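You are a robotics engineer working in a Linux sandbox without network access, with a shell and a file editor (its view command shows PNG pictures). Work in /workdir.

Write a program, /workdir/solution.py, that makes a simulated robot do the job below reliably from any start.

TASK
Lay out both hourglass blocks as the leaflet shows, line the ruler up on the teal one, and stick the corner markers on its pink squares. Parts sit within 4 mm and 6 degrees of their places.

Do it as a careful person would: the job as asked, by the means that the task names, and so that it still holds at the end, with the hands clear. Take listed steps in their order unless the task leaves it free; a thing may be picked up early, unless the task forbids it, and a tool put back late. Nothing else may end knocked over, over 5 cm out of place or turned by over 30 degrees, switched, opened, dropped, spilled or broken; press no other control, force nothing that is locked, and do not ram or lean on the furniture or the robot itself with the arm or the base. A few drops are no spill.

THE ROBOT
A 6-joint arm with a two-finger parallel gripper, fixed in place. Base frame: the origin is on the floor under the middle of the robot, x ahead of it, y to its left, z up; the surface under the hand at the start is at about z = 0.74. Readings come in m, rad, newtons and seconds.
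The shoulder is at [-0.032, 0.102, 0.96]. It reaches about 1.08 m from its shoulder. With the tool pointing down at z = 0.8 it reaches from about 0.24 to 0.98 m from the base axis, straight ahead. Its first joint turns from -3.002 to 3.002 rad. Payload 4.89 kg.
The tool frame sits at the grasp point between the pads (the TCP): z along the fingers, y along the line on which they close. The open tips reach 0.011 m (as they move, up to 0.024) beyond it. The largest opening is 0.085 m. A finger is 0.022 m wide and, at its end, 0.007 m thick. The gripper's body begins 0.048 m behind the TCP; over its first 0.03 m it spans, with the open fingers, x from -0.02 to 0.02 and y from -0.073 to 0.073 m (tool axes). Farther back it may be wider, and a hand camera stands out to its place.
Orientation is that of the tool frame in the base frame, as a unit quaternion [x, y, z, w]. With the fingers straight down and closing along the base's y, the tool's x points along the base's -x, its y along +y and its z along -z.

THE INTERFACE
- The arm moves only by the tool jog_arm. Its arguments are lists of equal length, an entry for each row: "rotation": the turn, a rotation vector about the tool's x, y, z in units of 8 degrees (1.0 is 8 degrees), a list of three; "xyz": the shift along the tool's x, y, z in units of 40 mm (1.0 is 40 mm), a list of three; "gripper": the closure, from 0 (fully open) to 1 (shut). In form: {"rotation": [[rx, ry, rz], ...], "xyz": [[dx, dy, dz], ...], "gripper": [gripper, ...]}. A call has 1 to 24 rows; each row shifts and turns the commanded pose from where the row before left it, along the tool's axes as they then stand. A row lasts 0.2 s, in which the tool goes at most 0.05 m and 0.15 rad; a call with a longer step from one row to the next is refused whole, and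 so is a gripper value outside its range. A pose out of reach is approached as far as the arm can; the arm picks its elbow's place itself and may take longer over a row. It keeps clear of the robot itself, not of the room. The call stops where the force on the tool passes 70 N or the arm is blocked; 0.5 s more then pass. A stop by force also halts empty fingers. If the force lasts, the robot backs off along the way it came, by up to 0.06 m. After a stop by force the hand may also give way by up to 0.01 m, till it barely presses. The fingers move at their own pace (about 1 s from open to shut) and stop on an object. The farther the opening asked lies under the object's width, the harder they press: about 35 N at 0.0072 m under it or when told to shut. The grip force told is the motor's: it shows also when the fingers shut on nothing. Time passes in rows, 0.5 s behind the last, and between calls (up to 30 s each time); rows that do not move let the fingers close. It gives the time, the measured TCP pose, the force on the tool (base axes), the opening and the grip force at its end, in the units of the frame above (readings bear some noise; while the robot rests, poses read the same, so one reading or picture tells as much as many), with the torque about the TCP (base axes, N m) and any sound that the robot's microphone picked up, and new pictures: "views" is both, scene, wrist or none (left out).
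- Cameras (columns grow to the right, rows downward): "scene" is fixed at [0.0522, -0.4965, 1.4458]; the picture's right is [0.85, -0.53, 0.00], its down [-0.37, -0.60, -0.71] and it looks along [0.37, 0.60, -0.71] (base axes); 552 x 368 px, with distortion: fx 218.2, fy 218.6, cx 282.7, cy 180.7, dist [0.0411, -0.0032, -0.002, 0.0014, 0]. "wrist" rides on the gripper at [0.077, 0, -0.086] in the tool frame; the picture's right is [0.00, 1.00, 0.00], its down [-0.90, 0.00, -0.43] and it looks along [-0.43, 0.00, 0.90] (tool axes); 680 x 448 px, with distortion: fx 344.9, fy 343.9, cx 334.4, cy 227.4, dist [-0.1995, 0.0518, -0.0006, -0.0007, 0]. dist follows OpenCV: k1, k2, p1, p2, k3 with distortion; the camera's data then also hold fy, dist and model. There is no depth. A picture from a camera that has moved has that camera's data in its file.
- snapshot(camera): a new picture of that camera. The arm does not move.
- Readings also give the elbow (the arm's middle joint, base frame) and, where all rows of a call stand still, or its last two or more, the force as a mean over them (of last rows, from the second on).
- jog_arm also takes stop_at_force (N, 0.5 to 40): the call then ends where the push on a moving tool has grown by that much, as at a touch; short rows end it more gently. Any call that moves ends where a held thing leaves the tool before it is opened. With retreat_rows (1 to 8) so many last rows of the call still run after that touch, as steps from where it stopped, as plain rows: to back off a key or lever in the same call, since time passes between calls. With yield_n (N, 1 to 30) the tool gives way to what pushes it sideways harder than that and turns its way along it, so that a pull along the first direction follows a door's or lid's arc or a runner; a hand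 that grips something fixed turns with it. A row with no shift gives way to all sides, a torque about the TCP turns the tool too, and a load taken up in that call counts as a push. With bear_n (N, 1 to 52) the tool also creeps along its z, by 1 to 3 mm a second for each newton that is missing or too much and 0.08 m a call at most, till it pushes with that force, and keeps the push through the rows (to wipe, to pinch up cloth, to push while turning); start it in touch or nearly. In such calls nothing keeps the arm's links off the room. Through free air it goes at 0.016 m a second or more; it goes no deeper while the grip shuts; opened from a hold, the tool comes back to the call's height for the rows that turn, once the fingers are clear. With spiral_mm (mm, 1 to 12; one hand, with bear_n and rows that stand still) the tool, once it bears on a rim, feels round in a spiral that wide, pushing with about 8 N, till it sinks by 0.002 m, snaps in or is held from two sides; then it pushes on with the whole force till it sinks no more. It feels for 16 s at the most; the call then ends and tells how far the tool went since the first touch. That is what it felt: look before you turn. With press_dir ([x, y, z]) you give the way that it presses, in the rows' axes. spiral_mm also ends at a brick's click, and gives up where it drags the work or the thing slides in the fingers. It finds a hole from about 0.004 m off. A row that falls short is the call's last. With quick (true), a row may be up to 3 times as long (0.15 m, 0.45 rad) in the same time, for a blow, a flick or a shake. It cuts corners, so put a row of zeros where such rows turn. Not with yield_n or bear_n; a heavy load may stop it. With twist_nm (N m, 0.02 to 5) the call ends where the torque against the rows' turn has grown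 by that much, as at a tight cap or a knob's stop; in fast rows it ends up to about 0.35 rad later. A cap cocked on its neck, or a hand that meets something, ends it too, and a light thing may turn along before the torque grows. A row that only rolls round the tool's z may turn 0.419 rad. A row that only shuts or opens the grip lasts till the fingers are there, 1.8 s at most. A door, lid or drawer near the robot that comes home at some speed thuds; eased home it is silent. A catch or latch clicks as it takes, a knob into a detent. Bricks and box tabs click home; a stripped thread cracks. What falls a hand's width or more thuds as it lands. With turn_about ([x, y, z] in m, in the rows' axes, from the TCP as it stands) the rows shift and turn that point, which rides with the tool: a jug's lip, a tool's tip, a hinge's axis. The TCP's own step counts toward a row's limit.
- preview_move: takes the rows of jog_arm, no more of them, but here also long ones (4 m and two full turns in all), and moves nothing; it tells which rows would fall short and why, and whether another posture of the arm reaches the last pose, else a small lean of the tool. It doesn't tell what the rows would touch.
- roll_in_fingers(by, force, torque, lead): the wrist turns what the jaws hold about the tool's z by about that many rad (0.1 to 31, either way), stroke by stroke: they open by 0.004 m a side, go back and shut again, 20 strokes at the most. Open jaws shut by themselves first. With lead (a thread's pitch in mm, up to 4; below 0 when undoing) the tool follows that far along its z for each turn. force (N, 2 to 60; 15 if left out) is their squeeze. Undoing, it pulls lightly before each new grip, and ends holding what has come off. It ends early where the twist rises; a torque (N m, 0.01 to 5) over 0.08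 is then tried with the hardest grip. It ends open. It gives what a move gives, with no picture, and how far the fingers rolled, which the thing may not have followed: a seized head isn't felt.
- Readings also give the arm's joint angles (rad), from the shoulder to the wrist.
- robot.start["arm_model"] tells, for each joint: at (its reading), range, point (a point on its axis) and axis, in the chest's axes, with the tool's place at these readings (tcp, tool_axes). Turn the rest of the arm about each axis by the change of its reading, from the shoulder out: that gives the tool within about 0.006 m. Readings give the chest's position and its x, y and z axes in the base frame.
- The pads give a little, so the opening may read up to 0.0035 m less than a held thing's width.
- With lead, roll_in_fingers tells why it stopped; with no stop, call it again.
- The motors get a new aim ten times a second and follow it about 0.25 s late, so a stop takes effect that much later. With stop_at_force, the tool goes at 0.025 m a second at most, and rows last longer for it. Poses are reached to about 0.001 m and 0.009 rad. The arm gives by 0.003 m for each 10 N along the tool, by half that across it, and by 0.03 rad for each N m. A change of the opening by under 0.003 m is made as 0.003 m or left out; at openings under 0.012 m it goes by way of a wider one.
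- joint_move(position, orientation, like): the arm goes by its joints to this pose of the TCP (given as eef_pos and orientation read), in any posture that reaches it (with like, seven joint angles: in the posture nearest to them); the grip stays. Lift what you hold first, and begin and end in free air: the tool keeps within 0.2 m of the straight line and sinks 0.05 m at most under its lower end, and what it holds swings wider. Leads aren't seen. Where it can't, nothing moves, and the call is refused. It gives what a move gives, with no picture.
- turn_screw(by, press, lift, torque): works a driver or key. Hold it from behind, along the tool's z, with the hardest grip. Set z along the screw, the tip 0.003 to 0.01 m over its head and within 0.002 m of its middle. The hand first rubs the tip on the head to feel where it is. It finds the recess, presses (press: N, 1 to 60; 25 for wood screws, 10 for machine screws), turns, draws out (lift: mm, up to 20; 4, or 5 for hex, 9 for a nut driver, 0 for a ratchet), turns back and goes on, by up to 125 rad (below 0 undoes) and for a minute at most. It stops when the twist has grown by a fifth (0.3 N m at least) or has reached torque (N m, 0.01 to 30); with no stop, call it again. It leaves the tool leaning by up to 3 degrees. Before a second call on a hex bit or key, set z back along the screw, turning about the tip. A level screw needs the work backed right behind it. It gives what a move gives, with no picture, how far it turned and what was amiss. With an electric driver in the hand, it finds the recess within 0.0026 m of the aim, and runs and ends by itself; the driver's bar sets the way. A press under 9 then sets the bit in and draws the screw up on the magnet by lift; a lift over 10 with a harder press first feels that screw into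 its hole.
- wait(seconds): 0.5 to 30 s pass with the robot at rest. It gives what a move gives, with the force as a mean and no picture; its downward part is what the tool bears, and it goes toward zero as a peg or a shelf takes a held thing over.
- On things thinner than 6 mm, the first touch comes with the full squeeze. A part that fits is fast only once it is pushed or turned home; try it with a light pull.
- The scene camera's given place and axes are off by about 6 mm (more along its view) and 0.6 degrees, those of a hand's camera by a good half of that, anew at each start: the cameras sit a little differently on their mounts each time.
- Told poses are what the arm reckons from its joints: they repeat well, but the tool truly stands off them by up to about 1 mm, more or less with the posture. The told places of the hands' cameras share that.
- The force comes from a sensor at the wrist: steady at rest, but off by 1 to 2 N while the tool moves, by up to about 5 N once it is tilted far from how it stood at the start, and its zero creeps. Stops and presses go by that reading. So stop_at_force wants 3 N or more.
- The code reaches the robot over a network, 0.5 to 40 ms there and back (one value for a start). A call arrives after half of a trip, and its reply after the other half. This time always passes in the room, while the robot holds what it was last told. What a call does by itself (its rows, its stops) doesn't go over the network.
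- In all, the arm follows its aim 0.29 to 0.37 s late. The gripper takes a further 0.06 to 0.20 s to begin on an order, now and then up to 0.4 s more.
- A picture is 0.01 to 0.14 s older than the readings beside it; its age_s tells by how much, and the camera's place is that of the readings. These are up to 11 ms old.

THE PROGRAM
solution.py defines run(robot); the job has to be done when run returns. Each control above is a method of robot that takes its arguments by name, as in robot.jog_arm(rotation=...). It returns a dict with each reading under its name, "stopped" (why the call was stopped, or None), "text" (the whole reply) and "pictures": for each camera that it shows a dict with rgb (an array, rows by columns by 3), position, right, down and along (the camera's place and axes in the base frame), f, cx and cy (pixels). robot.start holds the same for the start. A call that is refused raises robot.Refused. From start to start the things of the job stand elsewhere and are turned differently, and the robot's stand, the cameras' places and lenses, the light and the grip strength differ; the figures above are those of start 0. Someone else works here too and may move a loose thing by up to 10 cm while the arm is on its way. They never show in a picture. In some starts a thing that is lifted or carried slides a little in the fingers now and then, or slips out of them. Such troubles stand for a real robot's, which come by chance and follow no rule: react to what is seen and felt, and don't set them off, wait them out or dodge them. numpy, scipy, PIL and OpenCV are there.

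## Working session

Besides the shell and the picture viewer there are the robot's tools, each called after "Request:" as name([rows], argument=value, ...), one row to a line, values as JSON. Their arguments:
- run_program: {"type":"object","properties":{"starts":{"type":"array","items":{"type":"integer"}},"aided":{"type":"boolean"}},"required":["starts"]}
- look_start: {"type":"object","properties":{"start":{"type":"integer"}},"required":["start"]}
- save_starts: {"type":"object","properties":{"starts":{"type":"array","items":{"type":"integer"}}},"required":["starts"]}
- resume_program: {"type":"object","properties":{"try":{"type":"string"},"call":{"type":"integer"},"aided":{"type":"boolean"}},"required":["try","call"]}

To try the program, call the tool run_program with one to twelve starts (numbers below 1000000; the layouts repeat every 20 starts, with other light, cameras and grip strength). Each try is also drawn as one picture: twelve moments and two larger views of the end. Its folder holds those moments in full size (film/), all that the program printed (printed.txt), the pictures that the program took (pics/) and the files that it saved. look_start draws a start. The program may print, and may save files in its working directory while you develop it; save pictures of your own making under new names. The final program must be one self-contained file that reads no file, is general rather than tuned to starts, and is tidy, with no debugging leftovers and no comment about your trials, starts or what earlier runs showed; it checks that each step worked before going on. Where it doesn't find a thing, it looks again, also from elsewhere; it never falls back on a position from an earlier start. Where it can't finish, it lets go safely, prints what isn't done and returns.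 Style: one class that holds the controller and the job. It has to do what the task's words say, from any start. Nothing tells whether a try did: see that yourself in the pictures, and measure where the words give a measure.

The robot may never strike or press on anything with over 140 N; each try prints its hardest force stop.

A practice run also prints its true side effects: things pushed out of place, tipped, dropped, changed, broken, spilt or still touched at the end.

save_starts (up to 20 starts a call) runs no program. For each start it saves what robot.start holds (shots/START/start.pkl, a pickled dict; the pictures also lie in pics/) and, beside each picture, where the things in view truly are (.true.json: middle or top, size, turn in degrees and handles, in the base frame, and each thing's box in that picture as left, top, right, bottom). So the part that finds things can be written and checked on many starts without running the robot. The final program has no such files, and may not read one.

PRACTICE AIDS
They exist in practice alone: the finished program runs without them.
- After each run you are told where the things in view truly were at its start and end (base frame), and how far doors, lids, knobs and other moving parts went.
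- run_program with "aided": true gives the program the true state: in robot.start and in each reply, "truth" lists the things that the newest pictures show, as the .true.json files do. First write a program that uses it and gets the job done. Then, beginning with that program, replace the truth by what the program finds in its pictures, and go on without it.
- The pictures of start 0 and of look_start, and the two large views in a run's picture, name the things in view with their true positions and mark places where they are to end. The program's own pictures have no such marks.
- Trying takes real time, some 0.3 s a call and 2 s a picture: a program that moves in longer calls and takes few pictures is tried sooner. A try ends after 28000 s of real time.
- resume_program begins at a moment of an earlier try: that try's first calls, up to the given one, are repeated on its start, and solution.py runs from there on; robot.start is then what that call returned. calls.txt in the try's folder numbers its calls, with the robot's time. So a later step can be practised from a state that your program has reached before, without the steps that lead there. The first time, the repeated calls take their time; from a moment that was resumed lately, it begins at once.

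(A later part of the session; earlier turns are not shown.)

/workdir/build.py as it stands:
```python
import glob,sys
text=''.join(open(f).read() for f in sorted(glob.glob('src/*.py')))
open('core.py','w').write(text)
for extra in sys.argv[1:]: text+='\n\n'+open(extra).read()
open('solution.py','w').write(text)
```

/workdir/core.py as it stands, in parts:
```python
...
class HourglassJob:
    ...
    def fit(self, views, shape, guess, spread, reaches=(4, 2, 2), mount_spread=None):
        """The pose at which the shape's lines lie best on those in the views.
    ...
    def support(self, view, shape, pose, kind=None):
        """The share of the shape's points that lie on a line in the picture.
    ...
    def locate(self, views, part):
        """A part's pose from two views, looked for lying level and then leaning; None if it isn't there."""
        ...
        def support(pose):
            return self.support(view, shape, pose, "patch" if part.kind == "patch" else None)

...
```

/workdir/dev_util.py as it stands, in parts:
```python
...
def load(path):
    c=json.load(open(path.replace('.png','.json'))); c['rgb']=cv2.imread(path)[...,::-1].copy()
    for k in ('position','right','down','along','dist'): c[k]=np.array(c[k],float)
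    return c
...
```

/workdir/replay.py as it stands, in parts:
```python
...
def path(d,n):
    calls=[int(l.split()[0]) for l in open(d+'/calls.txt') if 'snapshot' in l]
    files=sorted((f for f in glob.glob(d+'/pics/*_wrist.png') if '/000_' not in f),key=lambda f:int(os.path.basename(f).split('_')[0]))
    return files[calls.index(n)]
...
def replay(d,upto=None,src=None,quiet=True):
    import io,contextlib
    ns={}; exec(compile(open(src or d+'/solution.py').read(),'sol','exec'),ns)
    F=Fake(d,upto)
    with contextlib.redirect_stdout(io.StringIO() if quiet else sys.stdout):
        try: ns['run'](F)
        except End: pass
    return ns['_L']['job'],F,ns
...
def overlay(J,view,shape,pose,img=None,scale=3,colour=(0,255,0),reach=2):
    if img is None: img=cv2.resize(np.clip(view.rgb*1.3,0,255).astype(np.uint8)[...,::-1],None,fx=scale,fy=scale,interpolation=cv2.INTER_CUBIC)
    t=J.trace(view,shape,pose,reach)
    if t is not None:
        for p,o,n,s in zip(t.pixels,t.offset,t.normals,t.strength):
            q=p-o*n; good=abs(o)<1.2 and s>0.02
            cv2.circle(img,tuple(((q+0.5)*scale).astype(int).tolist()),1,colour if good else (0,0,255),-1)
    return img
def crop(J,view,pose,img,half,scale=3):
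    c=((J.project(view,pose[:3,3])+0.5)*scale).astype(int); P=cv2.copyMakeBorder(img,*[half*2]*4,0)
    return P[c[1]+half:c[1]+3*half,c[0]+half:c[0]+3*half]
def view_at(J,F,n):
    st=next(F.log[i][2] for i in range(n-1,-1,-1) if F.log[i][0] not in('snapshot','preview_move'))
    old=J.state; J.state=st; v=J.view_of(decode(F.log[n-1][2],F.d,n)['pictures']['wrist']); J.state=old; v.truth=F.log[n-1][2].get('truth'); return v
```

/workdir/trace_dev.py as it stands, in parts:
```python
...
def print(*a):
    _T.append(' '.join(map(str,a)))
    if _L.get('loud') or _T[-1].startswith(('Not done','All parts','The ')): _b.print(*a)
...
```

```bash
cd /workdir && cat src/f_job.py; cat trace_dev.py; cat replay.py; cat odd.sh
```

```text
    # ------------------------------------------------------------------ the job

    @staticmethod
    def leaflet_steps():
        """Every part's place in the board's frame, in the leaflet's order."""
        def step(name, kind, colour, block, place, aside=(0.0, 0.0)):
            return SimpleNamespace(name=name, kind=kind, colour=colour, block=block, place=place,
                                   aside=np.array(aside), tries=0, trims=0)

        steps = [step(f"the {colour} {side} patch of block {block + 1}", "patch", colour, block,
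                      frame(*BLOCK_CENTRES[block], yaw=turn) @ frame(y=PATCH_FROM_CENTRE), aside)
                 for block, colours in enumerate(BLOCK_COLOURS) for colour, (side, turn, aside) in zip(colours, SIDES)]
        overhang = RULER_HALF - BLOCK / 2
        ruler = frame(*BLOCK_CENTRES[1]) @ frame(overhang, -overhang, THICKNESS["patch"])
        steps.append(step("the ruler", "ruler", "pink", 1, ruler))
        return steps + [step(f"corner marker {number + 1}", "marker", "white", 1, frame(x, y, THICKNESS["ruler"]))
                        for number, (x, y) in enumerate(PINK_SQUARES)]

    def part_of(self, step):
        return next((part for part in self.parts if part.step is step), None)

    def goal_of(self, step):
        """Where a step's part belongs now. A marker's place rides on the ruler."""
        if step.kind != "marker":
            return self.board @ step.place
        ruler_step = next(other for other in self.steps if other.kind == "ruler")
        ruler = self.part_of(ruler_step)
        return (ruler.pose if ruler else self.goal_of(ruler_step)) @ step.place

    def is_near(self, part, step, limits):
        """Whether a part lies within a distance and an angle of a step's place."""
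        error = between(self.goal_of(step), part.pose)
        turn = wrap(yaw_of(error), np.pi / 2 if step.kind == "marker" else 2 * np.pi)
        return (np.linalg.norm(error[:2, 3]) < limits[0] and abs(turn) < limits[1]
                and abs(error[2, 3]) < 2 * MM and tilt_of(error) < 2 * DEG)

    def is_done(self, step, at_last=False):
        part = self.part_of(step)
        return bool(part) and self.is_near(part, step, ALLOWED if at_last or step.trims >= 3 else GOOD[step.kind])

    def inspect(self, block):
        """Looks at a block from above and measures the board and all that has been laid there."""
        def view_block():
            place = transform(self.board, (*BLOCK_CENTRES[block], 0))
            return self.look_at(place, yaw_of(self.board) + np.pi / 2, 0.21)

        before, view = self.board, view_block()
        if not self.track_board(view) or distance(before, self.board) > 0.015:
            if distance(before, self.board) == 0 and not self.find_board_again():
                return
            view = view_block()
            self.track_board(view)
        for step in self.steps:
            part = self.part_of(step)
            if part and step.block == block:
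                self.measure(view, part)

    def measure(self, view, part):
        """Updates a laid part's pose from a picture; if it isn't there, its place has to be searched."""
        shape = self.shapes[part.kind]
        others = [p for p in self.parts if p is not part and p.pose[2, 3] > part.pose[2, 3] + 2 * MM]
        covers = [self.cover(p.kind, p.pose) for p in others + [part] * (part.kind == "ruler")]
        view = self.behind(view, covers + ([self.cover(self.held.kind, view.hand @ self.held.in_hand)] if self.held else []))
        pose = self.fit([view], shape, levelled(part.pose), FLAT)
        if self.support(view, shape, pose) < 0.7:
            other = self.search([view], shape, self.variants(part.kind, levelled(part.pose)), 12 * MM, FLAT)
            pose = max(pose, other, key=lambda p: self.support(view, shape, p))
        if self.support(view, shape, pose) > 0.45 and (part.kind != "patch" or self.colour_of(view, "patch", pose) == part.colour):
            part.pose = pose
        else:
            self.forget(part)
            self.unsearched.append(part.pose[:3, 3])

    def lay(self, step):
        """Takes the held part to its step's place, or for a patch to just beside it; else sets it aside."""
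        part = self.held
        for _ in range(4):
            goal = self.landing(step)
            release = self.release_pose(part.kind, goal, part.in_hand)
            if tilt_of(release) > MOST_LEAN or not self.suits_arm(release) or not self.hover(goal):
                break
            view = self.look()
            if not self.see_held(view) or not (self.track_board(view) or self.find_board_again()):
                break
            if not self.still_held():
                break
            if distance(goal, self.landing(step)) < 8 * MM:
                if self.lower(self.landing(step)):
                    self.let_go(goal[2, 3])
                    part.step = step
                    return
                self.unsearched.append(goal[:3, 3])
                break
        if self.still_held():
            self.set_aside(yaw_of(self.goal_of(step)))

    def landing(self, step):
        """Where the held part is set down: as near its place as leaves room for the fingers."""
        goal = self.goal_of(step)
        for share in (1.0, 1.2, 1.4):
            landing = frame(*(self.board[:2, :2] @ step.aside * share)) @ goal
            release = self.release_pose(step.kind, landing, self.held.in_hand)
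            if self.finger_room(release, GRIP_WIDTH[step.kind], 3.5 * MM) > -1.5 * MM:
                break
        return landing

    def choose(self, step):
        """The most promising loose part for a step, looked for anew if there is none."""
        if all(self.failures_at(part) > 1 for part in self.spares(step)):
            self.survey(step)
        goal = self.goal_of(step)
        return min(self.spares(step), default=None,
                   key=lambda part: 5 * (self.failures_at(part) + distance(part.pose, goal) - 2 * part.support)
                   - 20 * self.is_on_board(part) + min((c.cost for c in self.grip_choices(part, goal)), default=15))

    def is_on_board(self, part):
        return overlap(self.body(part.kind, part.pose), transform(self.board, at_height(BOARD * 0.92, 0)))

    def in_the_way(self, step, part):
        """The topmost of what has to go before a step: strays on the board, and later parts on top of its own."""
        goal = self.goal_of(step)
        strays = [p for p in self.parts if p.step is None and self.is_on_board(p) and self.failures_at(p) < 3]
        on_top = [p for p in self.parts if p.step and p.step.block == step.block and p.pose[2, 3] > goal[2, 3] + 2 * MM]
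        topmost = max(strays + on_top, key=lambda p: p.pose[2, 3], default=None)
        return None if topmost is part else topmost

    def clear_away(self, part):
        views = self.sight(part)
        if views and self.is_on_board(part) and self.pick(part, levelled(part.pose), views):
            self.set_aside(yaw_of(part.pose))

    def work_on(self, step):
        """One go at bringing a step nearer to done."""
        part, goal = self.part_of(step) or self.choose(step), self.goal_of(step)
        if part is None:
            step.tries += 3
        elif self.in_the_way(step, part):
            self.clear_away(self.in_the_way(step, part))
        elif part.step and part.kind == "patch" and self.is_near(part, step, SLIDING):
            step.trims += distance(part.pose, goal) < 5 * MM
            if not self.slide(part, goal[:2, 3] - part.pose[:2, 3]):
                part.step = None
        else:
            was_laid, part.step = bool(part.step), None
            step.trims += was_laid
            self.asked_opening = GRIP_WIDTH[part.kind] + 16 * MM
            views = self.sight(part)
            if views and not was_laid and self.is_near(part, step, SLIDING if part.kind == "patch" else GOOD[part.kind]):
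                part.step = step
            elif views and self.pick(part, goal, views):
                self.lay(step)
        while self.unsearched:
            self.scan(self.unsearched.pop(), 0.3)
        if self.part_of(step):
            self.inspect(step.block)

    def do_steps(self):
        """Works on the first step that isn't done, till a last look at both blocks finds none."""
        checked = False
        while True:
            step = next((step for step in self.steps if not self.is_done(step)), None)
            if step is None and checked or step is not None and step.tries >= 20:
                return
            checked = step is None
            if checked:
                for block in range(len(BLOCK_CENTRES)):
                    self.inspect(block)
            else:
                step.tries += 1
                self.work_on(step)

    def get_ready(self):
        """Finds the board, calibrates the hand's camera on it and lists the loose parts."""
        for _ in range(3):
            view = self.find_board()
            if view is None:
                continue
            self.mat = self.board @ frame(z=-BOARD_THICKNESS)
            if self.calibrate(view):
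                self.mat = self.board @ frame(z=-BOARD_THICKNESS)
                self.survey()
                return True
        return False

    def withdraw(self):
        """Puts down whatever is still held and takes the open hand up and away from the work."""
        if self.still_held():
            self.set_aside(yaw_of(self.hand() @ self.held.in_hand))
        self.asked_opening = FULL_OPENING
        if self.mat is not None:
            self.travel(self.mat @ frame(0, -0.08, 0.25, np.pi / 2), self.mat[2, 3] + 0.15)

    def run(self):
        try:
            if self.get_ready():
                self.do_steps()
            else:
                print("The layout board wasn't found.")
        except self.robot.Refused as refusal:
            print(f"The robot refused a move: {refusal}")
            self.aim = self.hand()
        self.withdraw()
        left = [step.name for step in self.steps if not self.is_done(step, at_last=True)]
        print("Not done: " + ", ".join(left) + "." if left else "All parts are in their places.")


def run(robot):
    HourglassJob(robot).run()
# ---- development tracing (not part of the final program)
import pickle as _pk, time as _t, functools as _f
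np.set_printoptions(suppress=True,precision=1,linewidth=170)
def _p(p): return '(%.1f %.1f %.1f y%.1f t%.1f)'%(*(p[:3,3]*1000),yaw_of(p)/DEG,tilt_of(p)/DEG)
import builtins as _b
_T=[]
def print(*a):
    _T.append(' '.join(map(str,a)))
    if _L.get('loud') or _T[-1].startswith(('Not done','All parts','The ')): _b.print(*a)
_V=[]; _L={'truth':None,'n':0}
class _Robot:
    def __init__(s,r): s.r=r; s.start=r.start; s.Refused=r.Refused
    def __getattr__(s,k):
        f=getattr(s.r,k)
        def g(**kw):
            o=f(**kw); _L['n']+=1
            if o.get('truth') and k=='snapshot': _L['truth']=o['truth']
            _V.append((k,kw,o))
            if o.get('stopped') and 'changed by as much' not in o['stopped']: print('   STOPPED',_L['n'],o['stopped'][:150],o.get('ft_force'))
            for l in o['text'].split('\n'):
                if 'sound' in l or 'hear' in l or 'click' in l or 'thud' in l: print('   SOUND',_L['n'],l[:150])
            if k=='preview_move' and 'would fall short' in o['text']: print('   short',o['text'][17:130])
            return o
        return g
def _wrap(name,say):
    f=getattr(HourglassJob,name)
    def g(self,*a,**k):
        r=f(self,*a,**k); t=say(self,r,*a)
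        if t: print('%4.0f #%d %s %s'%(self.state['time'],_L['n'],name,t))
        return r
    setattr(HourglassJob,name,g)
def _err(s,st):
    p=s.part_of(st); e=between(s.goal_of(st),p.pose); d=between(s.board,p.pose)[:2,3]-between(s.board,s.goal_of(st))[:2,3]
    return '%d:%.1f,%.1f,%.1f'%([i for i,x in enumerate(s.steps) if x is st][0],*(d*1000),wrap(yaw_of(e),np.pi/2 if st.kind=='marker' else 2*np.pi)/DEG)
_wrap('find_board',lambda s,r:_p(s.board) if r is not None else 'NONE')
_wrap('calibrate',lambda s,r,v:'%s %s mount %s'%(r,_p(s.board),s.mount[:3,3]*1000))
def _loose(s): return ' '.join('%s-%s'%(p.colour[0],p.kind[0])+str((between(s.mat,p.pose)[:3,3]*1000).round().astype(int).tolist()).replace(' ','') for p in s.parts if not p.step)
_wrap('survey',lambda s,r,*a:_loose(s))
_wrap('sight',lambda s,r,p:'%s %s %s'%(p.colour,p.kind,_p(p.pose) if r is not None else 'GONE'))
_wrap('pick',lambda s,r,p,g,v:'%s %s w %.1f'%(r or 'FAILED',_p(p.pose),s.opening()*1000)+(' in hand '+_p(p.in_hand) if r else ''))
_wrap('see_held',lambda s,r,v:'%s %s sup %.2f'%(r or 'FAILED',_p(s.held.in_hand),s.support(v,s.shapes[s.held.kind],v.hand@s.held.in_hand,'patch' if s.held.kind=='patch' else None)))
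_wrap('hover',lambda s,r,g:None if r else 'FAILED')
_wrap('find_board_again',lambda s,r:'AGAIN %s'%r)
_wrap('board_in',lambda s,r,*a:('BOARD SEARCH '+(_p(r) if r is not None else 'none')) if s.mat is not None else None)
_wrap('set_aside',lambda s,r,*a:'ASIDE')
_wrap('make_room',lambda s,r,*a:'ROOM')
_wrap('lower',lambda s,r,g:'%s dz %.1f'%(r or 'FAILED',((s.hand()@s.held.in_hand)[2,3]-g[2,3])*1000) if s.held else 'LOST')
_wrap('clear_away',lambda s,r,p:'CLEAR')
_wrap('scan',lambda s,r,p,g:'SCAN '+_loose(s) if g<0.4 else None)
_wrap('slide',lambda s,r,p,sh:'%s %s'%(r or 'FAILED',sh*1000))
_wrap('measure',lambda s,r,v,p:None if any(q is p for q in s.parts) else 'MISSING '+p.step.name)
_wrap('inspect',lambda s,r,b:' '.join(_err(s,st) for st in s.steps if st.block==b and s.part_of(st))+' B'+_p(s.board))
_STATE=None
def _main(j): j.run()
def run(robot):
    if _STATE:
        import base64,zlib
        j=HourglassJob.__new__(HourglassJob); d=_pk.loads(zlib.decompress(base64.b64decode(_STATE))); _L['n']=d.pop('n'); vars(j).update(d); j.robot=_Robot(robot); j.shapes=j.kit_shapes(); j.get_ready=lambda:True
    else: j=HourglassJob(_Robot(robot))
    _L['loud']=type(robot).__name__=='Fake'; _L['job']=j; t0=_t.process_time()
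    try: _main(j)
    finally:
        print('cpu %.0f s, pictures %d'%(_t.process_time()-t0,sum(k=='snapshot' for k,_,_ in _V)))
        if type(robot).__name__!='Fake':
            for k,kw,o in _V:
                for p in (o.get('pictures') or {}).values(): p['rgb']=None
            open('trace.txt','w').write('\n'.join(_T)+'\n')
            _pk.dump((dict(robot.start),_V),open('log.pkl','wb'))
"""replay a logged run offline: from replay import *; J=replay('runs/008_start0', upto=123)"""
import pickle,cv2,numpy as np,importlib,sys,glob,os
class End(Exception): pass
class Fake:
    replay=True
    class Refused(Exception): pass
    def __init__(s,d,upto=None):
        s.start,s.log=pickle.load(open(d+'/log.pkl','rb')); s.n=0; s.d=d; s.upto=upto or len(s.log)
    def __getattr__(s,k):
        def g(**kw):
            if s.n>=s.upto: raise End()
            kk,kw0,o=s.log[s.n]; s.n+=1
            if kk!=k: print('DIVERGED at',s.n,kk,k); raise End()
            return decode(o,s.d,s.n)
        return g
def path(d,n):
    calls=[int(l.split()[0]) for l in open(d+'/calls.txt') if 'snapshot' in l]
    files=sorted((f for f in glob.glob(d+'/pics/*_wrist.png') if '/000_' not in f),key=lambda f:int(os.path.basename(f).split('_')[0]))
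    return files[calls.index(n)]
def decode(o,d,n):
    o=dict(o); o['pictures']={c:dict(p,rgb=cv2.imread(path(d,n))[...,::-1].copy()) for c,p in (o.get('pictures') or {}).items()}
    return o
def replay(d,upto=None,src=None,quiet=True):
    import io,contextlib
    ns={}; exec(compile(open(src or d+'/solution.py').read(),'sol','exec'),ns)
    F=Fake(d,upto)
    with contextlib.redirect_stdout(io.StringIO() if quiet else sys.stdout):
        try: ns['run'](F)
        except End: pass
    return ns['_L']['job'],F,ns
def montage(d,ns,out='tmp/a.png',cols=2,crop=None,scale=1):
    I=[cv2.imread(path(d,n)) for n in ns]
    if crop: I=[i[crop[1]:crop[3],crop[0]:crop[2]] for i in I]
    I=[cv2.resize(i,None,fx=scale,fy=scale,interpolation=cv2.INTER_CUBIC) for i in I]
    for i,n in zip(I,ns): cv2.putText(i,str(n),(4,16),0,0.6,(0,255,255),1)
    while len(I)%cols: I.append(I[0]*0)
    cv2.imwrite(out,np.vstack([np.hstack(I[i:i+cols]) for i in range(0,len(I),cols)]))
def overlay(J,view,shape,pose,img=None,scale=3,colour=(0,255,0),reach=2):
    if img is None: img=cv2.resize(np.clip(view.rgb*1.3,0,255).astype(np.uint8)[...,::-1],None,fx=scale,fy=scale,interpolation=cv2.INTER_CUBIC)
    t=J.trace(view,shape,pose,reach)
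    if t is not None:
        for p,o,n,s in zip(t.pixels,t.offset,t.normals,t.strength):
            q=p-o*n; good=abs(o)<1.2 and s>0.02
            cv2.circle(img,tuple(((q+0.5)*scale).astype(int).tolist()),1,colour if good else (0,0,255),-1)
    return img
def crop(J,view,pose,img,half,scale=3):
    c=((J.project(view,pose[:3,3])+0.5)*scale).astype(int); P=cv2.copyMakeBorder(img,*[half*2]*4,0)
    return P[c[1]+half:c[1]+3*half,c[0]+half:c[0]+3*half]
def view_at(J,F,n):
    st=next(F.log[i][2] for i in range(n-1,-1,-1) if F.log[i][0] not in('snapshot','preview_move'))
    old=J.state; J.state=st; v=J.view_of(decode(F.log[n-1][2],F.d,n)['pictures']['wrist']); J.state=old; v.truth=F.log[n-1][2].get('truth'); return v
#!/bin/bash
# odd.sh RUNDIR [n]: the unusual lines of a trace
grep -E "FAILED|GONE|SEARCH|ASIDE|LOST|MISSING|ROOM|CLEAR|STOPPED|SOUND|SCAN|AGAIN|NONE|False|refused|Not done|All parts|cpu" $1/trace.txt | cut -c1-${3:-140} | head -${2:-25}
```

```bash
cd /workdir && ls runs; ./odd.sh runs/012_start1 80 170; cat ed.py; cat mkresume.py; ls shots | head -30; nproc
```

```text
002_start1
003_start0
004_start0
005_start101
005_start102
005_start103
005_start104
005_start105
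005_start106
005_start107
005_start108
005_start109
005_start110
006_start0
007_start0
008_start0
009_start0
009_start1
009_start2
009_start3
010_start0
010_start1
010_start3
010_start6
011_start0
012_start1
012_start15
012_start6
012_start7
013_start1
 213 #163 make_room ROOM
 213 #163 pick FAILED (668.4 -106.0 748.3 y-44.5 t0.0) w 0.0
 216 #169 sight white patch GONE
 220 #172 scan SCAN w-p[-233,26,-1] t-p[-240,-127,-1] w-m[-184,-214,0] p-r[390,14,0] w-p[357,83,-11] t-p[-316,19,-1] w-m[-410,43,0] w-m[-417,-183,0] w-p[400,-137,2]
 505 #395 make_room ROOM
 505 #395 pick FAILED (231.1 244.4 748.3 y8.1 t0.0) w 0.0
   STOPPED 408 stopped in row 8: the force on the tool passed its limit at 314 N (the readings are from after the stop); the commanded pose is now the measured one [-0.7,
 522 #411 make_room ROOM
 522 #411 pick FAILED (241.6 236.8 748.3 y9.9 t0.0) w 0.0
 526 #417 sight white marker GONE
 529 #420 scan SCAN w-p[357,83,-11] w-m[-185,-222,-2] w-m[-255,-278,-3]
 535 #426 sight white marker GONE
 535 #432 scan SCAN w-p[357,83,-11] w-m[-185,-222,-2]
 562 #450 scan SCAN w-m[-187,-222,-2] t-p[78,65,-9]
 565 #453 scan SCAN w-m[-187,-222,-2] t-p[78,65,-9]
 572 #459 scan SCAN w-m[-187,-222,-2] t-p[78,65,-9]
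 577 #462 scan SCAN w-m[-187,-222,-2] t-p[78,65,-9]
 580 #465 scan SCAN w-m[-187,-222,-2] t-p[78,65,-9]
 585 #468 scan SCAN w-m[-187,-222,-2] t-p[78,65,-9]
 592 #474 scan SCAN w-m[-187,-222,-2] t-p[78,65,-9] w-m[18,-17,15] w-m[18,8,15]
 599 #480 sight white marker GONE
 602 #483 scan SCAN w-m[-187,-222,-2] t-p[78,65,-9] w-m[18,8,15]
 608 #489 sight white marker GONE
 612 #492 scan SCAN w-m[-187,-222,-2] t-p[78,65,-9]
 637 #510 scan SCAN w-m[-187,-219,-2] t-p[78,66,-11] w-p[14,2,-1]
 641 #513 scan SCAN w-m[-187,-219,-2] t-p[78,66,-11] w-p[14,2,-1]
 648 #519 scan SCAN w-m[-187,-219,-2] t-p[78,66,-11] w-p[14,2,-1]
 652 #522 scan SCAN w-m[-187,-219,-2] t-p[78,66,-11] w-p[14,2,-1]
 656 #525 scan SCAN w-m[-187,-219,-2] t-p[78,66,-11] w-p[14,2,-1]
 660 #528 scan SCAN w-m[-187,-219,-2] t-p[78,66,-11] w-p[14,2,-1]
 668 #534 scan SCAN w-m[-187,-219,-2] t-p[78,66,-11] w-p[14,2,-1] w-m[16,-17,15] w-m[17,9,14]
 670 #537 scan SCAN w-m[-187,-219,-2] t-p[78,66,-11] w-p[14,2,-1] w-m[16,-17,15] w-m[17,9,14]
 673 #540 scan SCAN w-m[-187,-219,-2] t-p[78,66,-11] w-p[14,2,-1] w-m[16,-17,15] w-m[17,9,14]
 679 #546 scan SCAN w-m[-187,-219,-2] t-p[78,66,-11] w-p[14,2,-1] w-m[16,-17,15] w-m[17,9,14]
 686 #552 sight white marker GONE
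 689 #555 scan SCAN w-m[-187,-219,-2] t-p[78,66,-11] w-p[14,2,-1] w-m[17,9,14]
 695 #561 sight white marker GONE
 699 #564 scan SCAN w-m[-187,-219,-2] t-p[78,66,-11] w-p[14,2,-1]
 723 #582 scan SCAN w-m[-187,-221,-2] t-p[78,66,-11]
 730 #588 scan SCAN w-m[-187,-221,-2] t-p[78,66,-11]
 736 #594 scan SCAN w-m[-187,-221,-2] t-p[78,66,-11]
 742 #597 scan SCAN w-m[-187,-221,-2] t-p[78,66,-11]
 745 #600 scan SCAN w-m[-187,-221,-2] t-p[78,66,-11]
 750 #603 scan SCAN w-m[-187,-221,-2] t-p[78,66,-11]
 757 #609 scan SCAN w-m[-187,-221,-2] t-p[78,66,-11] w-m[16,-17,14] w-m[17,9,14]
 759 #612 scan SCAN w-m[-187,-221,-2] t-p[78,66,-11] w-m[16,-17,14] w-m[17,9,14]
 763 #615 scan SCAN w-m[-187,-221,-2] t-p[78,66,-11] w-m[16,-17,14] w-m[17,9,14]
 769 #621 scan SCAN w-m[-187,-221,-2] t-p[78,66,-11] w-m[16,-17,14] w-m[17,9,14]
 776 #627 sight white marker GONE
 776 #627 clear_away CLEAR
 779 #630 scan SCAN w-m[-187,-221,-2] t-p[78,66,-11] w-m[16,-17,14]
 804 #648 scan SCAN w-m[-187,-222,-2] t-p[78,66,-11]
 807 #651 scan SCAN w-m[-187,-222,-2] t-p[78,66,-11]
 814 #657 scan SCAN w-m[-187,-222,-2] t-p[78,66,-11]
 818 #660 scan SCAN w-m[-187,-222,-2] t-p[78,66,-11]
 822 #663 scan SCAN w-m[-187,-222,-2] t-p[78,66,-11]
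 826 #666 scan SCAN w-m[-187,-222,-2] t-p[78,66,-11]
 834 #672 scan SCAN w-m[-187,-222,-2] t-p[78,66,-11] w-m[17,8,15] w-m[15,-16,13]
 836 #675 scan SCAN w-m[-187,-222,-2] t-p[78,66,-11] w-m[17,8,15] w-m[15,-16,13]
 839 #678 scan SCAN w-m[-187,-222,-2] t-p[78,66,-11] w-m[17,8,15] w-m[15,-16,13]
 846 #684 scan SCAN w-m[-187,-222,-2] t-p[78,66,-11] w-m[17,8,15] w-m[15,-16,13]
 852 #690 sight white marker GONE
 856 #693 scan SCAN w-m[-187,-222,-2] t-p[78,66,-11] w-m[17,8,15]
 881 #711 scan SCAN w-m[-187,-221,-2] t-p[78,66,-12]
 885 #714 scan SCAN w-m[-187,-221,-2] t-p[78,66,-12]
 892 #720 scan SCAN w-m[-187,-221,-2] t-p[78,66,-12]
 897 #723 scan SCAN w-m[-187,-221,-2] t-p[78,66,-12]
 900 #726 scan SCAN w-m[-187,-221,-2] t-p[78,66,-12]
 905 #729 scan SCAN w-m[-187,-221,-2] t-p[78,66,-12]
 913 #735 scan SCAN w-m[-187,-221,-2] t-p[78,66,-12] w-m[17,-18,15]
 916 #738 scan SCAN w-m[-187,-221,-2] t-p[78,66,-12] w-m[17,-18,15]
 920 #741 scan SCAN w-m[-187,-221,-2] t-p[78,66,-12] w-m[17,-18,15]
 926 #747 scan SCAN w-m[-187,-221,-2] t-p[78,66,-12] w-m[17,-18,15]
 932 #753 sight teal patch GONE
 932 #753 clear_away CLEAR
 939 #759 scan SCAN w-m[-187,-221,-2] w-m[17,-18,15]
 963 #777 scan SCAN w-m[-187,-221,-2] t-p[79,66,-12]
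 966 #780 scan SCAN w-m[-187,-221,-2] t-p[79,66,-12]
 973 #786 scan SCAN w-m[-187,-221,-2] t-p[79,66,-12] w-m[25,-13,6]
 978 #789 scan SCAN w-m[-187,-221,-2] t-p[79,66,-12] w-m[25,-13,6]
def sub(f,old,new):
    f='/workdir/'+f; s=open(f).read(); assert old in s,(f,old[:60]); open(f,'w').write(s.replace(old,new))
def cut(f,a,b,new):
    f='/workdir/'+f; s=open(f).read(); i=s.index(a); j=s.index(b,i) if b else len(s); open(f,'w').write(s[:i]+new+s[j:])
"""mkresume.py RUN CALL [extra]: builds solution.py to go on from the job's state after that call"""
import sys,pickle,base64,zlib,subprocess
from replay import *
J,F,ns=replay(sys.argv[1],int(sys.argv[2]))
d={k:v for k,v in vars(J).items() if k not in('robot','shapes','get_ready')}; d['state']={k:v for k,v in d['state'].items() if k!='pictures'}; d['n']=F.n
open('tmp/state.py','w').write('_STATE=%r\n'%base64.b64encode(zlib.compress(pickle.dumps(d))).decode())
subprocess.run(['python3','build.py','trace_dev.py','tmp/state.py']+sys.argv[3:])
0
1
10
11
12
13
14
15
16
17
18
19
2
3
4
5
6
7
8
9
2
```

```bash
cd /workdir && ls shots/1 shots/1/pics; python3 - <<'E'
import json
d=json.load(open('shots/1/pics/000_scene.true.json'))
print(type(d)); 
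for t in (d if isinstance(d,list) else d.get('things',d)): print(str(t)[:330])
E
cat runs/012_start1/printed.txt | head -60
```

```text
shots/1:
pics
start.pkl

shots/1/pics:
000_scene.json
000_scene.png
000_scene.true.json
000_wrist.json
000_wrist.png
000_wrist.true.json
<class 'dict'>
{'name': 'gridded layout board', 'centre': [0.498, 0.254, 0.756], 'size': [0.33, 0.18, 0.016], 'yaw': -46.0, 'tilt': 0, 'foot_top_z': [0.748, 0.764], 'box': [283, 136, 377, 196]}
{'name': 'white triangle patch', 'centre': [0.354, 0.441, 0.752], 'size': [0.11, 0.055, 0.008], 'yaw': 59.0, 'tilt': 0, 'foot_top_z': [0.748, 0.756], 'box': [276, 130, 293, 145]}
{'name': 'navy triangle patch', 'centre': [0.176, 0.406, 0.752], 'size': [0.11, 0.055, 0.008], 'yaw': -136.0, 'tilt': 0, 'foot_top_z': [0.748, 0.756], 'box': [243, 143, 261, 157]}
{'name': 'white triangle patch', 'centre': [0.678, -0.131, 0.752], 'size': [0.11, 0.055, 0.008], 'yaw': -44.0, 'tilt': 0, 'foot_top_z': [0.748, 0.756], 'box': [403, 226, 443, 249]}
{'name': 'navy triangle patch', 'centre': [0.308, 0.237, 0.752], 'size': [0.11, 0.055, 0.008], 'yaw': -58.0, 'tilt': 0, 'foot_top_z': [0.748, 0.756], 'box': [277, 161, 297, 176]}
{'name': 'teal triangle patch', 'centre': [0.292, 0.495, 0.752], 'size': [0.11, 0.055, 0.008], 'yaw': 44.0, 'tilt': 0, 'foot_top_z': [0.748, 0.756], 'box': [260, 126, 277, 138]}
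{'name': 'white triangle patch', 'centre': [0.558, -0.042, 0.752], 'size': [0.11, 0.055, 0.008], 'yaw': -125.0, 'tilt': 0, 'foot_top_z': [0.748, 0.756], 'box': [361, 212, 383, 238]}
{'name': 'teal triangle patch', 'centre': [0.241, 0.339, 0.752], 'size': [0.11, 0.055, 0.008], 'yaw': -136.0, 'tilt': 0, 'foot_top_z': [0.748, 0.756], 'box': [259, 151, 277, 166]}
{'name': 'white triangle patch', 'centre': [0.387, 0.099, 0.752], 'size': [0.11, 0.055, 0.008], 'yaw': 114.0, 'tilt': 0, 'foot_top_z': [0.748, 0.756], 'box': [295, 187, 315, 209]}
{'name': 'knobbed square ruler', 'centre': [0.778, -0.016, 0.761], 'size': [0.152, 0.152, 0.027], 'yaw': -44.0, 'tilt': 0, 'foot_top_z': [0.748, 0.775], 'box': [401, 188, 462, 236]}
{'name': 'white corner marker', 'centre': [0.216, 0.237, 0.751], 'size': [0.019, 0.019, 0.009], 'yaw': -176.0, 'tilt': 33, 'foot_top_z': [0.74, 0.762], 'box': [256, 170, 263, 176]}
{'name': 'white corner marker', 'centre': [0.079, 0.427, 0.752], 'size': [0.019, 0.019, 0.009], 'yaw': 131.0, 'tilt': 0, 'foot_top_z': [0.748, 0.757], 'box': [223, 144, 228, 149]}
{'name': 'hourglass blocks leaflet', 'centre': [0.645, 0.461, 0.873], 'size': [0.42, 0.193, 0.265], 'yaw': -54.0, 'tilt': 0, 'foot_top_z': [0.74, 1.005], 'box': [301, 58, 420, 164]}
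{'name': 'brown project board', 'centre': [0.459, 0.216, 0.744], 'size': [0.84, 0.31, 0.008], 'yaw': -46.0, 'tilt': 0, 'foot_top_z': [0.74, 0.748], 'box': [220, 119, 449, 264]}
Not done: corner marker 3.
```

```bash
cd /workdir && python3 - <<'E'
import json,numpy as np,pickle
for s in range(20):
    d=json.load(open(f'shots/{s}/pics/000_scene.true.json'))
    T=d.get('things')
    st=pickle.load(open(f'shots/{s}/start.pkl','rb'))
    ax=np.add(st['chest position'],st['arm_model']['point'][0])[:2]
    B=[t for t in T if 'layout' in t['name']][0]; y=np.radians(B['yaw']); R=np.array([[np.cos(y),np.sin(y)],[-np.sin(y),np.cos(y)]])
    out=[]
    for t in T:
        if any(k in t['name'] for k in('patch','marker','ruler')):
            r=np.linalg.norm(np.array(t['centre'][:2])-ax)
            uv=R@(np.array(t['centre'][:2])-B['centre'][:2])
            if t['tilt']>1 or r<0.31 or r>0.85 or t['foot_top_z'][0]<0.746: out.append('%s r%.3f t%d z%d uv(%d,%d)'%(t['name'].split()[-1][:1]+t['name'][0],r,t['tilt'],t['foot_top_z'][0]*1000-740,*uv*1000))
    print(s,'B r%.2f'%np.linalg.norm(np.array(B['centre'][:2])-ax),len(T),' | '.join(out))
E
```

```text
0 B r0.61 15 mw r0.669 t33 z0 uv(-426,12)
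1 B r0.51 14 mw r0.284 t33 z0 uv(-183,-214)
2 B r0.63 13 rk r0.864 t0 z8 uv(346,53) | mw r0.451 t29 z0 uv(-426,-179)
3 B r0.68 13 rk r0.927 t5 z0 uv(310,108) | mw r0.439 t27 z0 uv(-363,-220)
4 B r0.64 14 pn r0.408 t16 z0 uv(-86,-210) | rk r0.884 t0 z8 uv(362,60)
5 B r0.52 14 
6 B r0.54 14 pn r0.490 t10 z-1 uv(-439,-44) | pt r0.277 t11 z-6 uv(-182,-217) | mw r0.391 t34 z0 uv(-426,-149) | mw r0.287 t0 z8 uv(-268,-205)
7 B r0.60 15 pw r0.695 t8 z-2 uv(427,-121) | pw r0.571 t11 z-1 uv(352,-224) | mw r0.739 t29 z0 uv(-331,106)
8 B r0.57 13 
9 B r0.49 14 pt r0.296 t0 z8 uv(-228,-146) | mw r0.569 t29 z0 uv(-370,107) | mw r0.482 t0 z0 uv(-461,-24)
10 B r0.68 13 rk r0.915 t0 z8 uv(330,77)
11 B r0.59 14 pw r0.450 t12 z-7 uv(87,-225)
12 B r0.57 12 
13 B r0.64 13 rk r0.853 t0 z8 uv(356,14)
14 B r0.62 14 rk r0.865 t0 z8 uv(359,79) | mw r0.418 t30 z0 uv(-376,-218)
15 B r0.66 13 rk r0.881 t0 z8 uv(365,63) | mw r0.771 t27 z0 uv(-365,108) | mw r0.756 t31 z0 uv(-304,106)
16 B r0.66 14 mw r0.700 t23 z0 uv(-311,108)
17 B r0.62 13 mw r0.606 t28 z0 uv(-428,-35)
18 B r0.55 14 pw r0.666 t10 z0 uv(417,-109) | pn r0.329 t15 z-9 uv(-41,-220)
19 B r0.64 12 pw r0.452 t13 z-8 uv(24,-221) | rk r0.878 t0 z8 uv(379,36)
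```

```bash
cd /workdir && grep -n "#15[0-9]\|#16[0-9]" runs/012_start1/trace.txt | cut -c1-150; cat > tmp/t1.py <<'E'
import sys; sys.path.insert(0,'.')
from replay import *
d='runs/012_start1'
print([l.split()[0] for l in open(d+'/calls.txt') if 'snapshot' in l and 140<int(l.split()[0])<170])
J,F,ns=replay(d,152)
import pickle
pickle.dump(None,open('tmp/x','wb'))
calls=[int(l.split()[0]) for l in open(d+'/calls.txt') if 'snapshot' in l and 150<int(l.split()[0])<158]
V=[view_at(J,F,n) for n in calls]
p=min(J.parts,key=lambda p:np.linalg.norm(p.pose[:2,3]-[.678,-.131]))
print(calls,ns['_p'](p.pose),[t for t in V[0].truth if 'patch' in t['name']])
pose=J.locate(V,p); print(ns['_p'](pose),[J.support(v,J.shapes['patch'],pose) for v in V])
flat=J.fit(V,J.shapes['patch'],ns['frame'](*pose[:2,3],J.mat[2,3],ns['yaw_of'](pose)),ns['FLAT']); print(ns['_p'](flat),[J.support(v,J.shapes['patch'],flat) for v in V])
I=[[crop(J,v,q,overlay(J,v,J.shapes['patch'],q,scale=2),230,2) for v in V] for q in (pose,flat)]
cv2.imwrite('tmp/a.png',np.vstack([np.hstack(r) for r in I]))
E
python3 tmp/t1.py
python3 - <<'E'
import pickle,numpy as np
for a in ('shots/1/start.pkl',):
    st=pickle.load(open(a,'rb')); print(st['chest position'],st['arm_model']['point'][0])
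import glob
print(glob.glob('runs/005_start101/*'))
try:
    st=pickle.load(open('runs/005_start101/pics.pkl','rb'))[0]; print(st['chest position'],st['arm_model']['point'][0])
except Exception as e: print(e)
E
```

```text
31: 196 #150 inspect 0:-0.2,1.1,-0.1 1:-0.2,0.2,0.2 2:0.2,-0.6,-0.4 3:0.3,-0.3,0.4 B(497.8 254.5 760.3 y-46.1 t0.0)
32: 201 #156 sight white patch (677.9 -130.2 746.9 y-44.5 t3.7)
33: 213 #163 slide True [-9.5 24.2]
34: 213 #163 make_room ROOM
35: 213 #163 pick FAILED (668.4 -106.0 748.3 y-44.5 t0.0) w 0.0
36: 216 #169 sight white patch GONE
['143', '150', '153', '156', '166', '169']
[153, 156] (676.5 -130.2 751.2 y-44.5 t2.7) [{'name': 'white triangle patch', 'centre': [0.354, 0.441, 0.752], 'size': [0.11, 0.055, 0.008], 'yaw': 59.0, 'tilt': 0, 'foot_top_z': [0.748, 0.756]}, {'name': 'navy triangle patch', 'centre': [0.463, 0.308, 0.764], 'size': [0.11, 0.055, 0.008], 'yaw': -136.0, 'tilt': 0, 'foot_top_z': [0.76, 0.768]}, {'name': 'white triangle patch', 'centre': [0.678, -0.131, 0.752], 'size': [0.11, 0.055, 0.008], 'yaw': -44.0, 'tilt': 0, 'foot_top_z': [0.748, 0.756]}, {'name': 'navy triangle patch', 'centre': [0.423, 0.351, 0.764], 'size': [0.11, 0.055, 0.008], 'yaw': 44.0, 'tilt': 0, 'foot_top_z': [0.76, 0.768]}, {'name': 'teal triangle patch', 'centre': [0.292, 0.495, 0.752], 'size': [0.11, 0.055, 0.008], 'yaw': 44.0, 'tilt': 0, 'foot_top_z': [0.748, 0.756]}, {'name': 'white triangle patch', 'centre': [0.422, 0.309, 0.764], 'size': [0.11, 0.055, 0.008], 'yaw': 135.0, 'tilt': 0, 'foot_top_z': [0.76, 0.768]}, {'name': 'teal triangle patch', 'centre': [0.241, 0.339, 0.752], 'size': [0.11, 0.055, 0.008], 'yaw': -136.0, 'tilt': 0, 'foot_top_z': [0.748, 0.756]}, {'name': 'white triangle patch', 'centre': [0.464, 0.351, 0.764], 'size': [0.11, 0.055,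 0.008], 'yaw': -46.0, 'tilt': 0, 'foot_top_z': [0.76, 0.768]}]
(677.9 -130.2 746.9 y-44.5 t3.7) [np.float64(1.0), np.float64(0.7916666666666666)]
(677.4 -130.4 748.3 y-44.6 t0.0) [np.float64(1.0), np.float64(0.7619047619047619)]
[0.0001, -0.0001, 0.9599] [0.06, 0.0, 0.0]
['runs/005_start101/film', 'runs/005_start101/calls.txt', 'runs/005_start101/solution.py', 'runs/005_start101/pics.pkl', 'runs/005_start101/printed.txt', 'runs/005_start101/pics', 'runs/005_start101/film.png']
[0.0, 0.0001, 0.96] [0.06, 0.0, 0.0]
```

View /workdir/tmp/a.png

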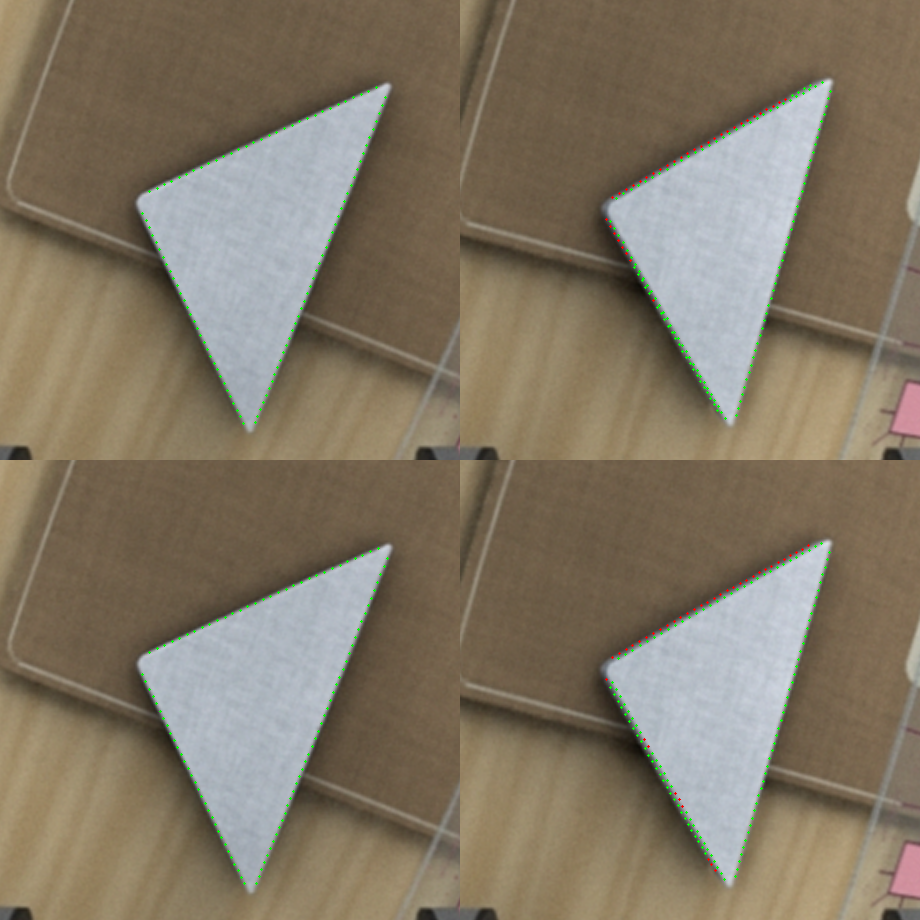

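```bash
cd /workdir && grep -l "BOARD SEARCH" runs/*/trace.txt runs/*/printed.txt; for d in runs/009_start* runs/010_start* runs/012_start*; do echo $d; cat $d/trace.txt $d/printed.txt 2>/dev/null | grep -E "calibrate|BOARD SEARCH|GONE|pick FAILED|STOPPED" | head -5 | cut -c1-150; done; cat build.py; sed -n 1,40p t_detect.py
```

```text
runs/009_start0/printed.txt
runs/009_start2/printed.txt
runs/009_start0
  20 #13 calibrate True (573.7 321.7 760.1 y-45.2 t0.0) mount [-3.4  0.9  1.7]
 369 #271 pick FAILED (834.0 111.1 748.8 y75.6 t0.4) w 38.1
 378 #277 pick FAILED (833.7 111.0 748.8 y75.6 t0.4) w 38.1
 422 #310 board_in BOARD SEARCH none
 425 #313 board_in BOARD SEARCH none
runs/009_start1
  20 #13 calibrate True (498.2 254.3 760.3 y-46.1 t0.0) mount [ 2.2 -2.4 -2.8]
 116 #86 pick FAILED (175.2 406.6 749.7 y-135.9 t4.7) w 70.8
 118 #89 sight navy patch GONE
 118 #89 pick FAILED (175.2 406.6 749.7 y-135.9 t4.7) w 70.8
   STOPPED 133 stopped in row 9: the held thing left the tool; the commanded pose is now the measured one [0.0, 0.2, 0.0]
runs/009_start2
  20 #13 calibrate True (635.6 260.5 759.4 y-44.0 t0.0) mount [-1.6  0.1 -5.3]
  40 #28 pick FAILED (368.9 462.5 748.8 y-135.3 t4.6) w 71.3
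 129 #96 pick FAILED (368.9 462.3 748.7 y-135.4 t4.4) w 71.6
 132 #102 pick FAILED (368.7 462.0 748.8 y-135.4 t4.5) w 71.6
 136 #108 pick FAILED (368.6 462.2 748.5 y-135.4 t4.4) w 71.6
runs/009_start3
  22 #13 calibrate True (679.8 286.0 759.9 y-45.3 t0.0) mount [ 2.1 -1.3  1.7]
 416 #313 pick FAILED (269.3 385.1 754.1 y-38.5 t22.3) w 34.9
 479 #361 pick FAILED (269.5 384.0 755.0 y-39.4 t20.9) w 35.1
 488 #367 pick FAILED (266.0 385.7 752.3 y-37.6 t7.5) w 35.1
 492 #370 sight white marker GONE
runs/010_start0
  19 #13 calibrate True (573.8 321.7 760.0 y-45.2 t0.0) mount [-3.5  0.7  1.8]
runs/010_start1
  19 #13 calibrate True (498.2 254.3 760.3 y-46.1 t0.0) mount [ 2.2 -2.2 -2.8]
 399 #331 pick FAILED (218.0 239.2 747.2 y8.0 t30.8) w 34.8
 467 #395 pick FAILED (218.0 239.4 747.2 y8.1 t31.6) w 35.2
 489 #410 sight white marker GONE
 499 #419 sight white marker GONE
runs/010_start3
  21 #13 calibrate True (679.8 286.0 759.9 y-45.1 t0.0) mount [ 1.9 -1.4  1.7]
runs/010_start6
  20 #13 calibrate True (573.6 181.2 759.0 y-45.1 t0.0) mount [ 2.1  1.  -4.3]
 322 #262 pick FAILED (290.8 156.4 745.8 y14.2 t11.5) w 70.8
 325 #269 pick FAILED (290.7 156.4 746.3 y14.1 t11.4) w 70.8
 384 #316 pick FAILED (290.8 156.5 746.2 y14.2 t11.9) w 70.8
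 442 #363 pick FAILED (290.7 156.3 745.6 y13.9 t10.7) w 70.8
runs/012_start1
  19 #13 calibrate True (498.2 254.4 760.3 y-46.1 t0.0) mount [ 2.2 -2.4 -2.8]
 213 #163 pick FAILED (668.4 -106.0 748.3 y-44.5 t0.0) w 0.0
 216 #169 sight white patch GONE
 505 #395 pick FAILED (231.1 244.4 748.3 y8.1 t0.0) w 0.0
   STOPPED 408 stopped in row 8: the force on the tool passed its limit at 314 N (the readings are from after the stop); the commanded pose is now the
runs/012_start15
  19 #13 calibrate True (623.6 341.1 760.0 y-44.6 t0.0) mount [1.6 0.5 1.3]
runs/012_start6
  20 #13 calibrate True (573.6 181.2 759.0 y-45.1 t0.0) mount [ 2.1  1.1 -4.3]
  40 #31 pick FAILED (430.4 112.6 747.0 y-50.5 t0.0) w 71.3
  44 #37 sight navy patch GONE
 354 #287 pick FAILED (290.8 156.7 745.6 y14.1 t11.9) w 0.0
 363 #299 pick FAILED (290.7 156.2 745.7 y13.9 t10.9) w 0.0
runs/012_start7
  20 #13 calibrate True (538.3 357.4 760.3 y-44.5 t0.0) mount [ 0.6 -1.6  0.7]
 329 #263 pick FAILED (279.4 439.3 748.3 y-134.5 t0.0) w 70.8
 332 #269 sight teal patch GONE
import glob,sys
text=''.join(open(f).read() for f in sorted(glob.glob('src/*.py')))
open('core.py','w').write(text)
for extra in sys.argv[1:]: text+='\n\n'+open(extra).read()
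open('solution.py','w').write(text)
import sys,time,pickle,glob
from core import *
np.set_printoptions(suppress=True,precision=1,linewidth=170)
BS=(0.01,0.01,0.01,0.002,0.002,0.05)
def truth_of(P):
    T={}
    for r,s in P:
        for t in s['truth']: T[(t['name'],tuple(t['centre']))]=t
    return list(T.values())
for s in map(int,sys.argv[1:]):
    st,P=pickle.load(open(glob.glob(f'runs/0*_start{s}/pics.pkl')[0],'rb'))
    J=HourglassJob(SimpleNamespace(start=st)); V=[]
    G=J.board_guesses()
    for r,p in P: J.state=r; V.append(J.view_of(p['pictures']['wrist']))
    T=truth_of(P); b=[t for t in T if 'layout' in t['name']][0]; B=frame(*b['centre'][:2],0.76,b['yaw']*DEG)
    B1=J.fit(V[1:3]+V[4:],J.shapes['board'],B,BS,(10,6,4,2,2),(0.004,)*3+(0.01,)*3)
    hits={i:[] for i in range(len(T))}; t0=time.time()
    for v,du in zip(V[:4],(0.33,0.11,-0.11,-0.35)):
        for kind in ('patch','marker','ruler'):
            for p in J.parts_in(v,kind,B1@frame(du,-0.06,-0.012),(0.25,0.2)):
                col,pose,sup=p.colour,p.pose,p.support
                c=transform(pose,[0,0,THICKNESS[kind]/2]); 
                ds=[np.linalg.norm(c[:2]-t['centre'][:2]) if kind in t['name'] and (col in t['name'] or kind=='ruler') else 9 for t in T]; i=int(np.argmin(ds))
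                if ds[i]<0.012: hits[i].append((ds[i]*1000,abs(wrap(yaw_of(pose)/DEG-T[i]['yaw'],90 if kind=='marker' else 360)),sup))
                else: print('   FALSE',kind,col,between(B1,pose)[:3,3]*1000,'%.2f'%sup,du)
    H=np.array([h for i in hits for h in hits[i]]); print(s,'n',len(H),'max err',H[:,:2].max(0),'min sup %.2f'%H[:,2].min(),'missed',[(T[i]['name'][:12],T[i]['tilt'],(transform(np.linalg.inv(B1),T[i]['centre'])[:2]*1000).round().tolist()) for i in hits if not hits[i] and any(k in T[i]['name'] for k in THICKNESS)])
for s in range(20):
    st=pickle.load(open(f'shots/{s}/start.pkl','rb')); b=json.load(open(f'shots/{s}/pics/000_scene.true.json'))['things'][0] if (json:=__import__('json')) else 0
    B=frame(*b['centre'][:2],0.76,b['yaw']*DEG); J=HourglassJob(SimpleNamespace(start=st))
    print(s,[(round(distance(B,g)*1000),round(yaw_of(between(B,g))/DEG)) for g in J.board_guesses()],end='; ')
```

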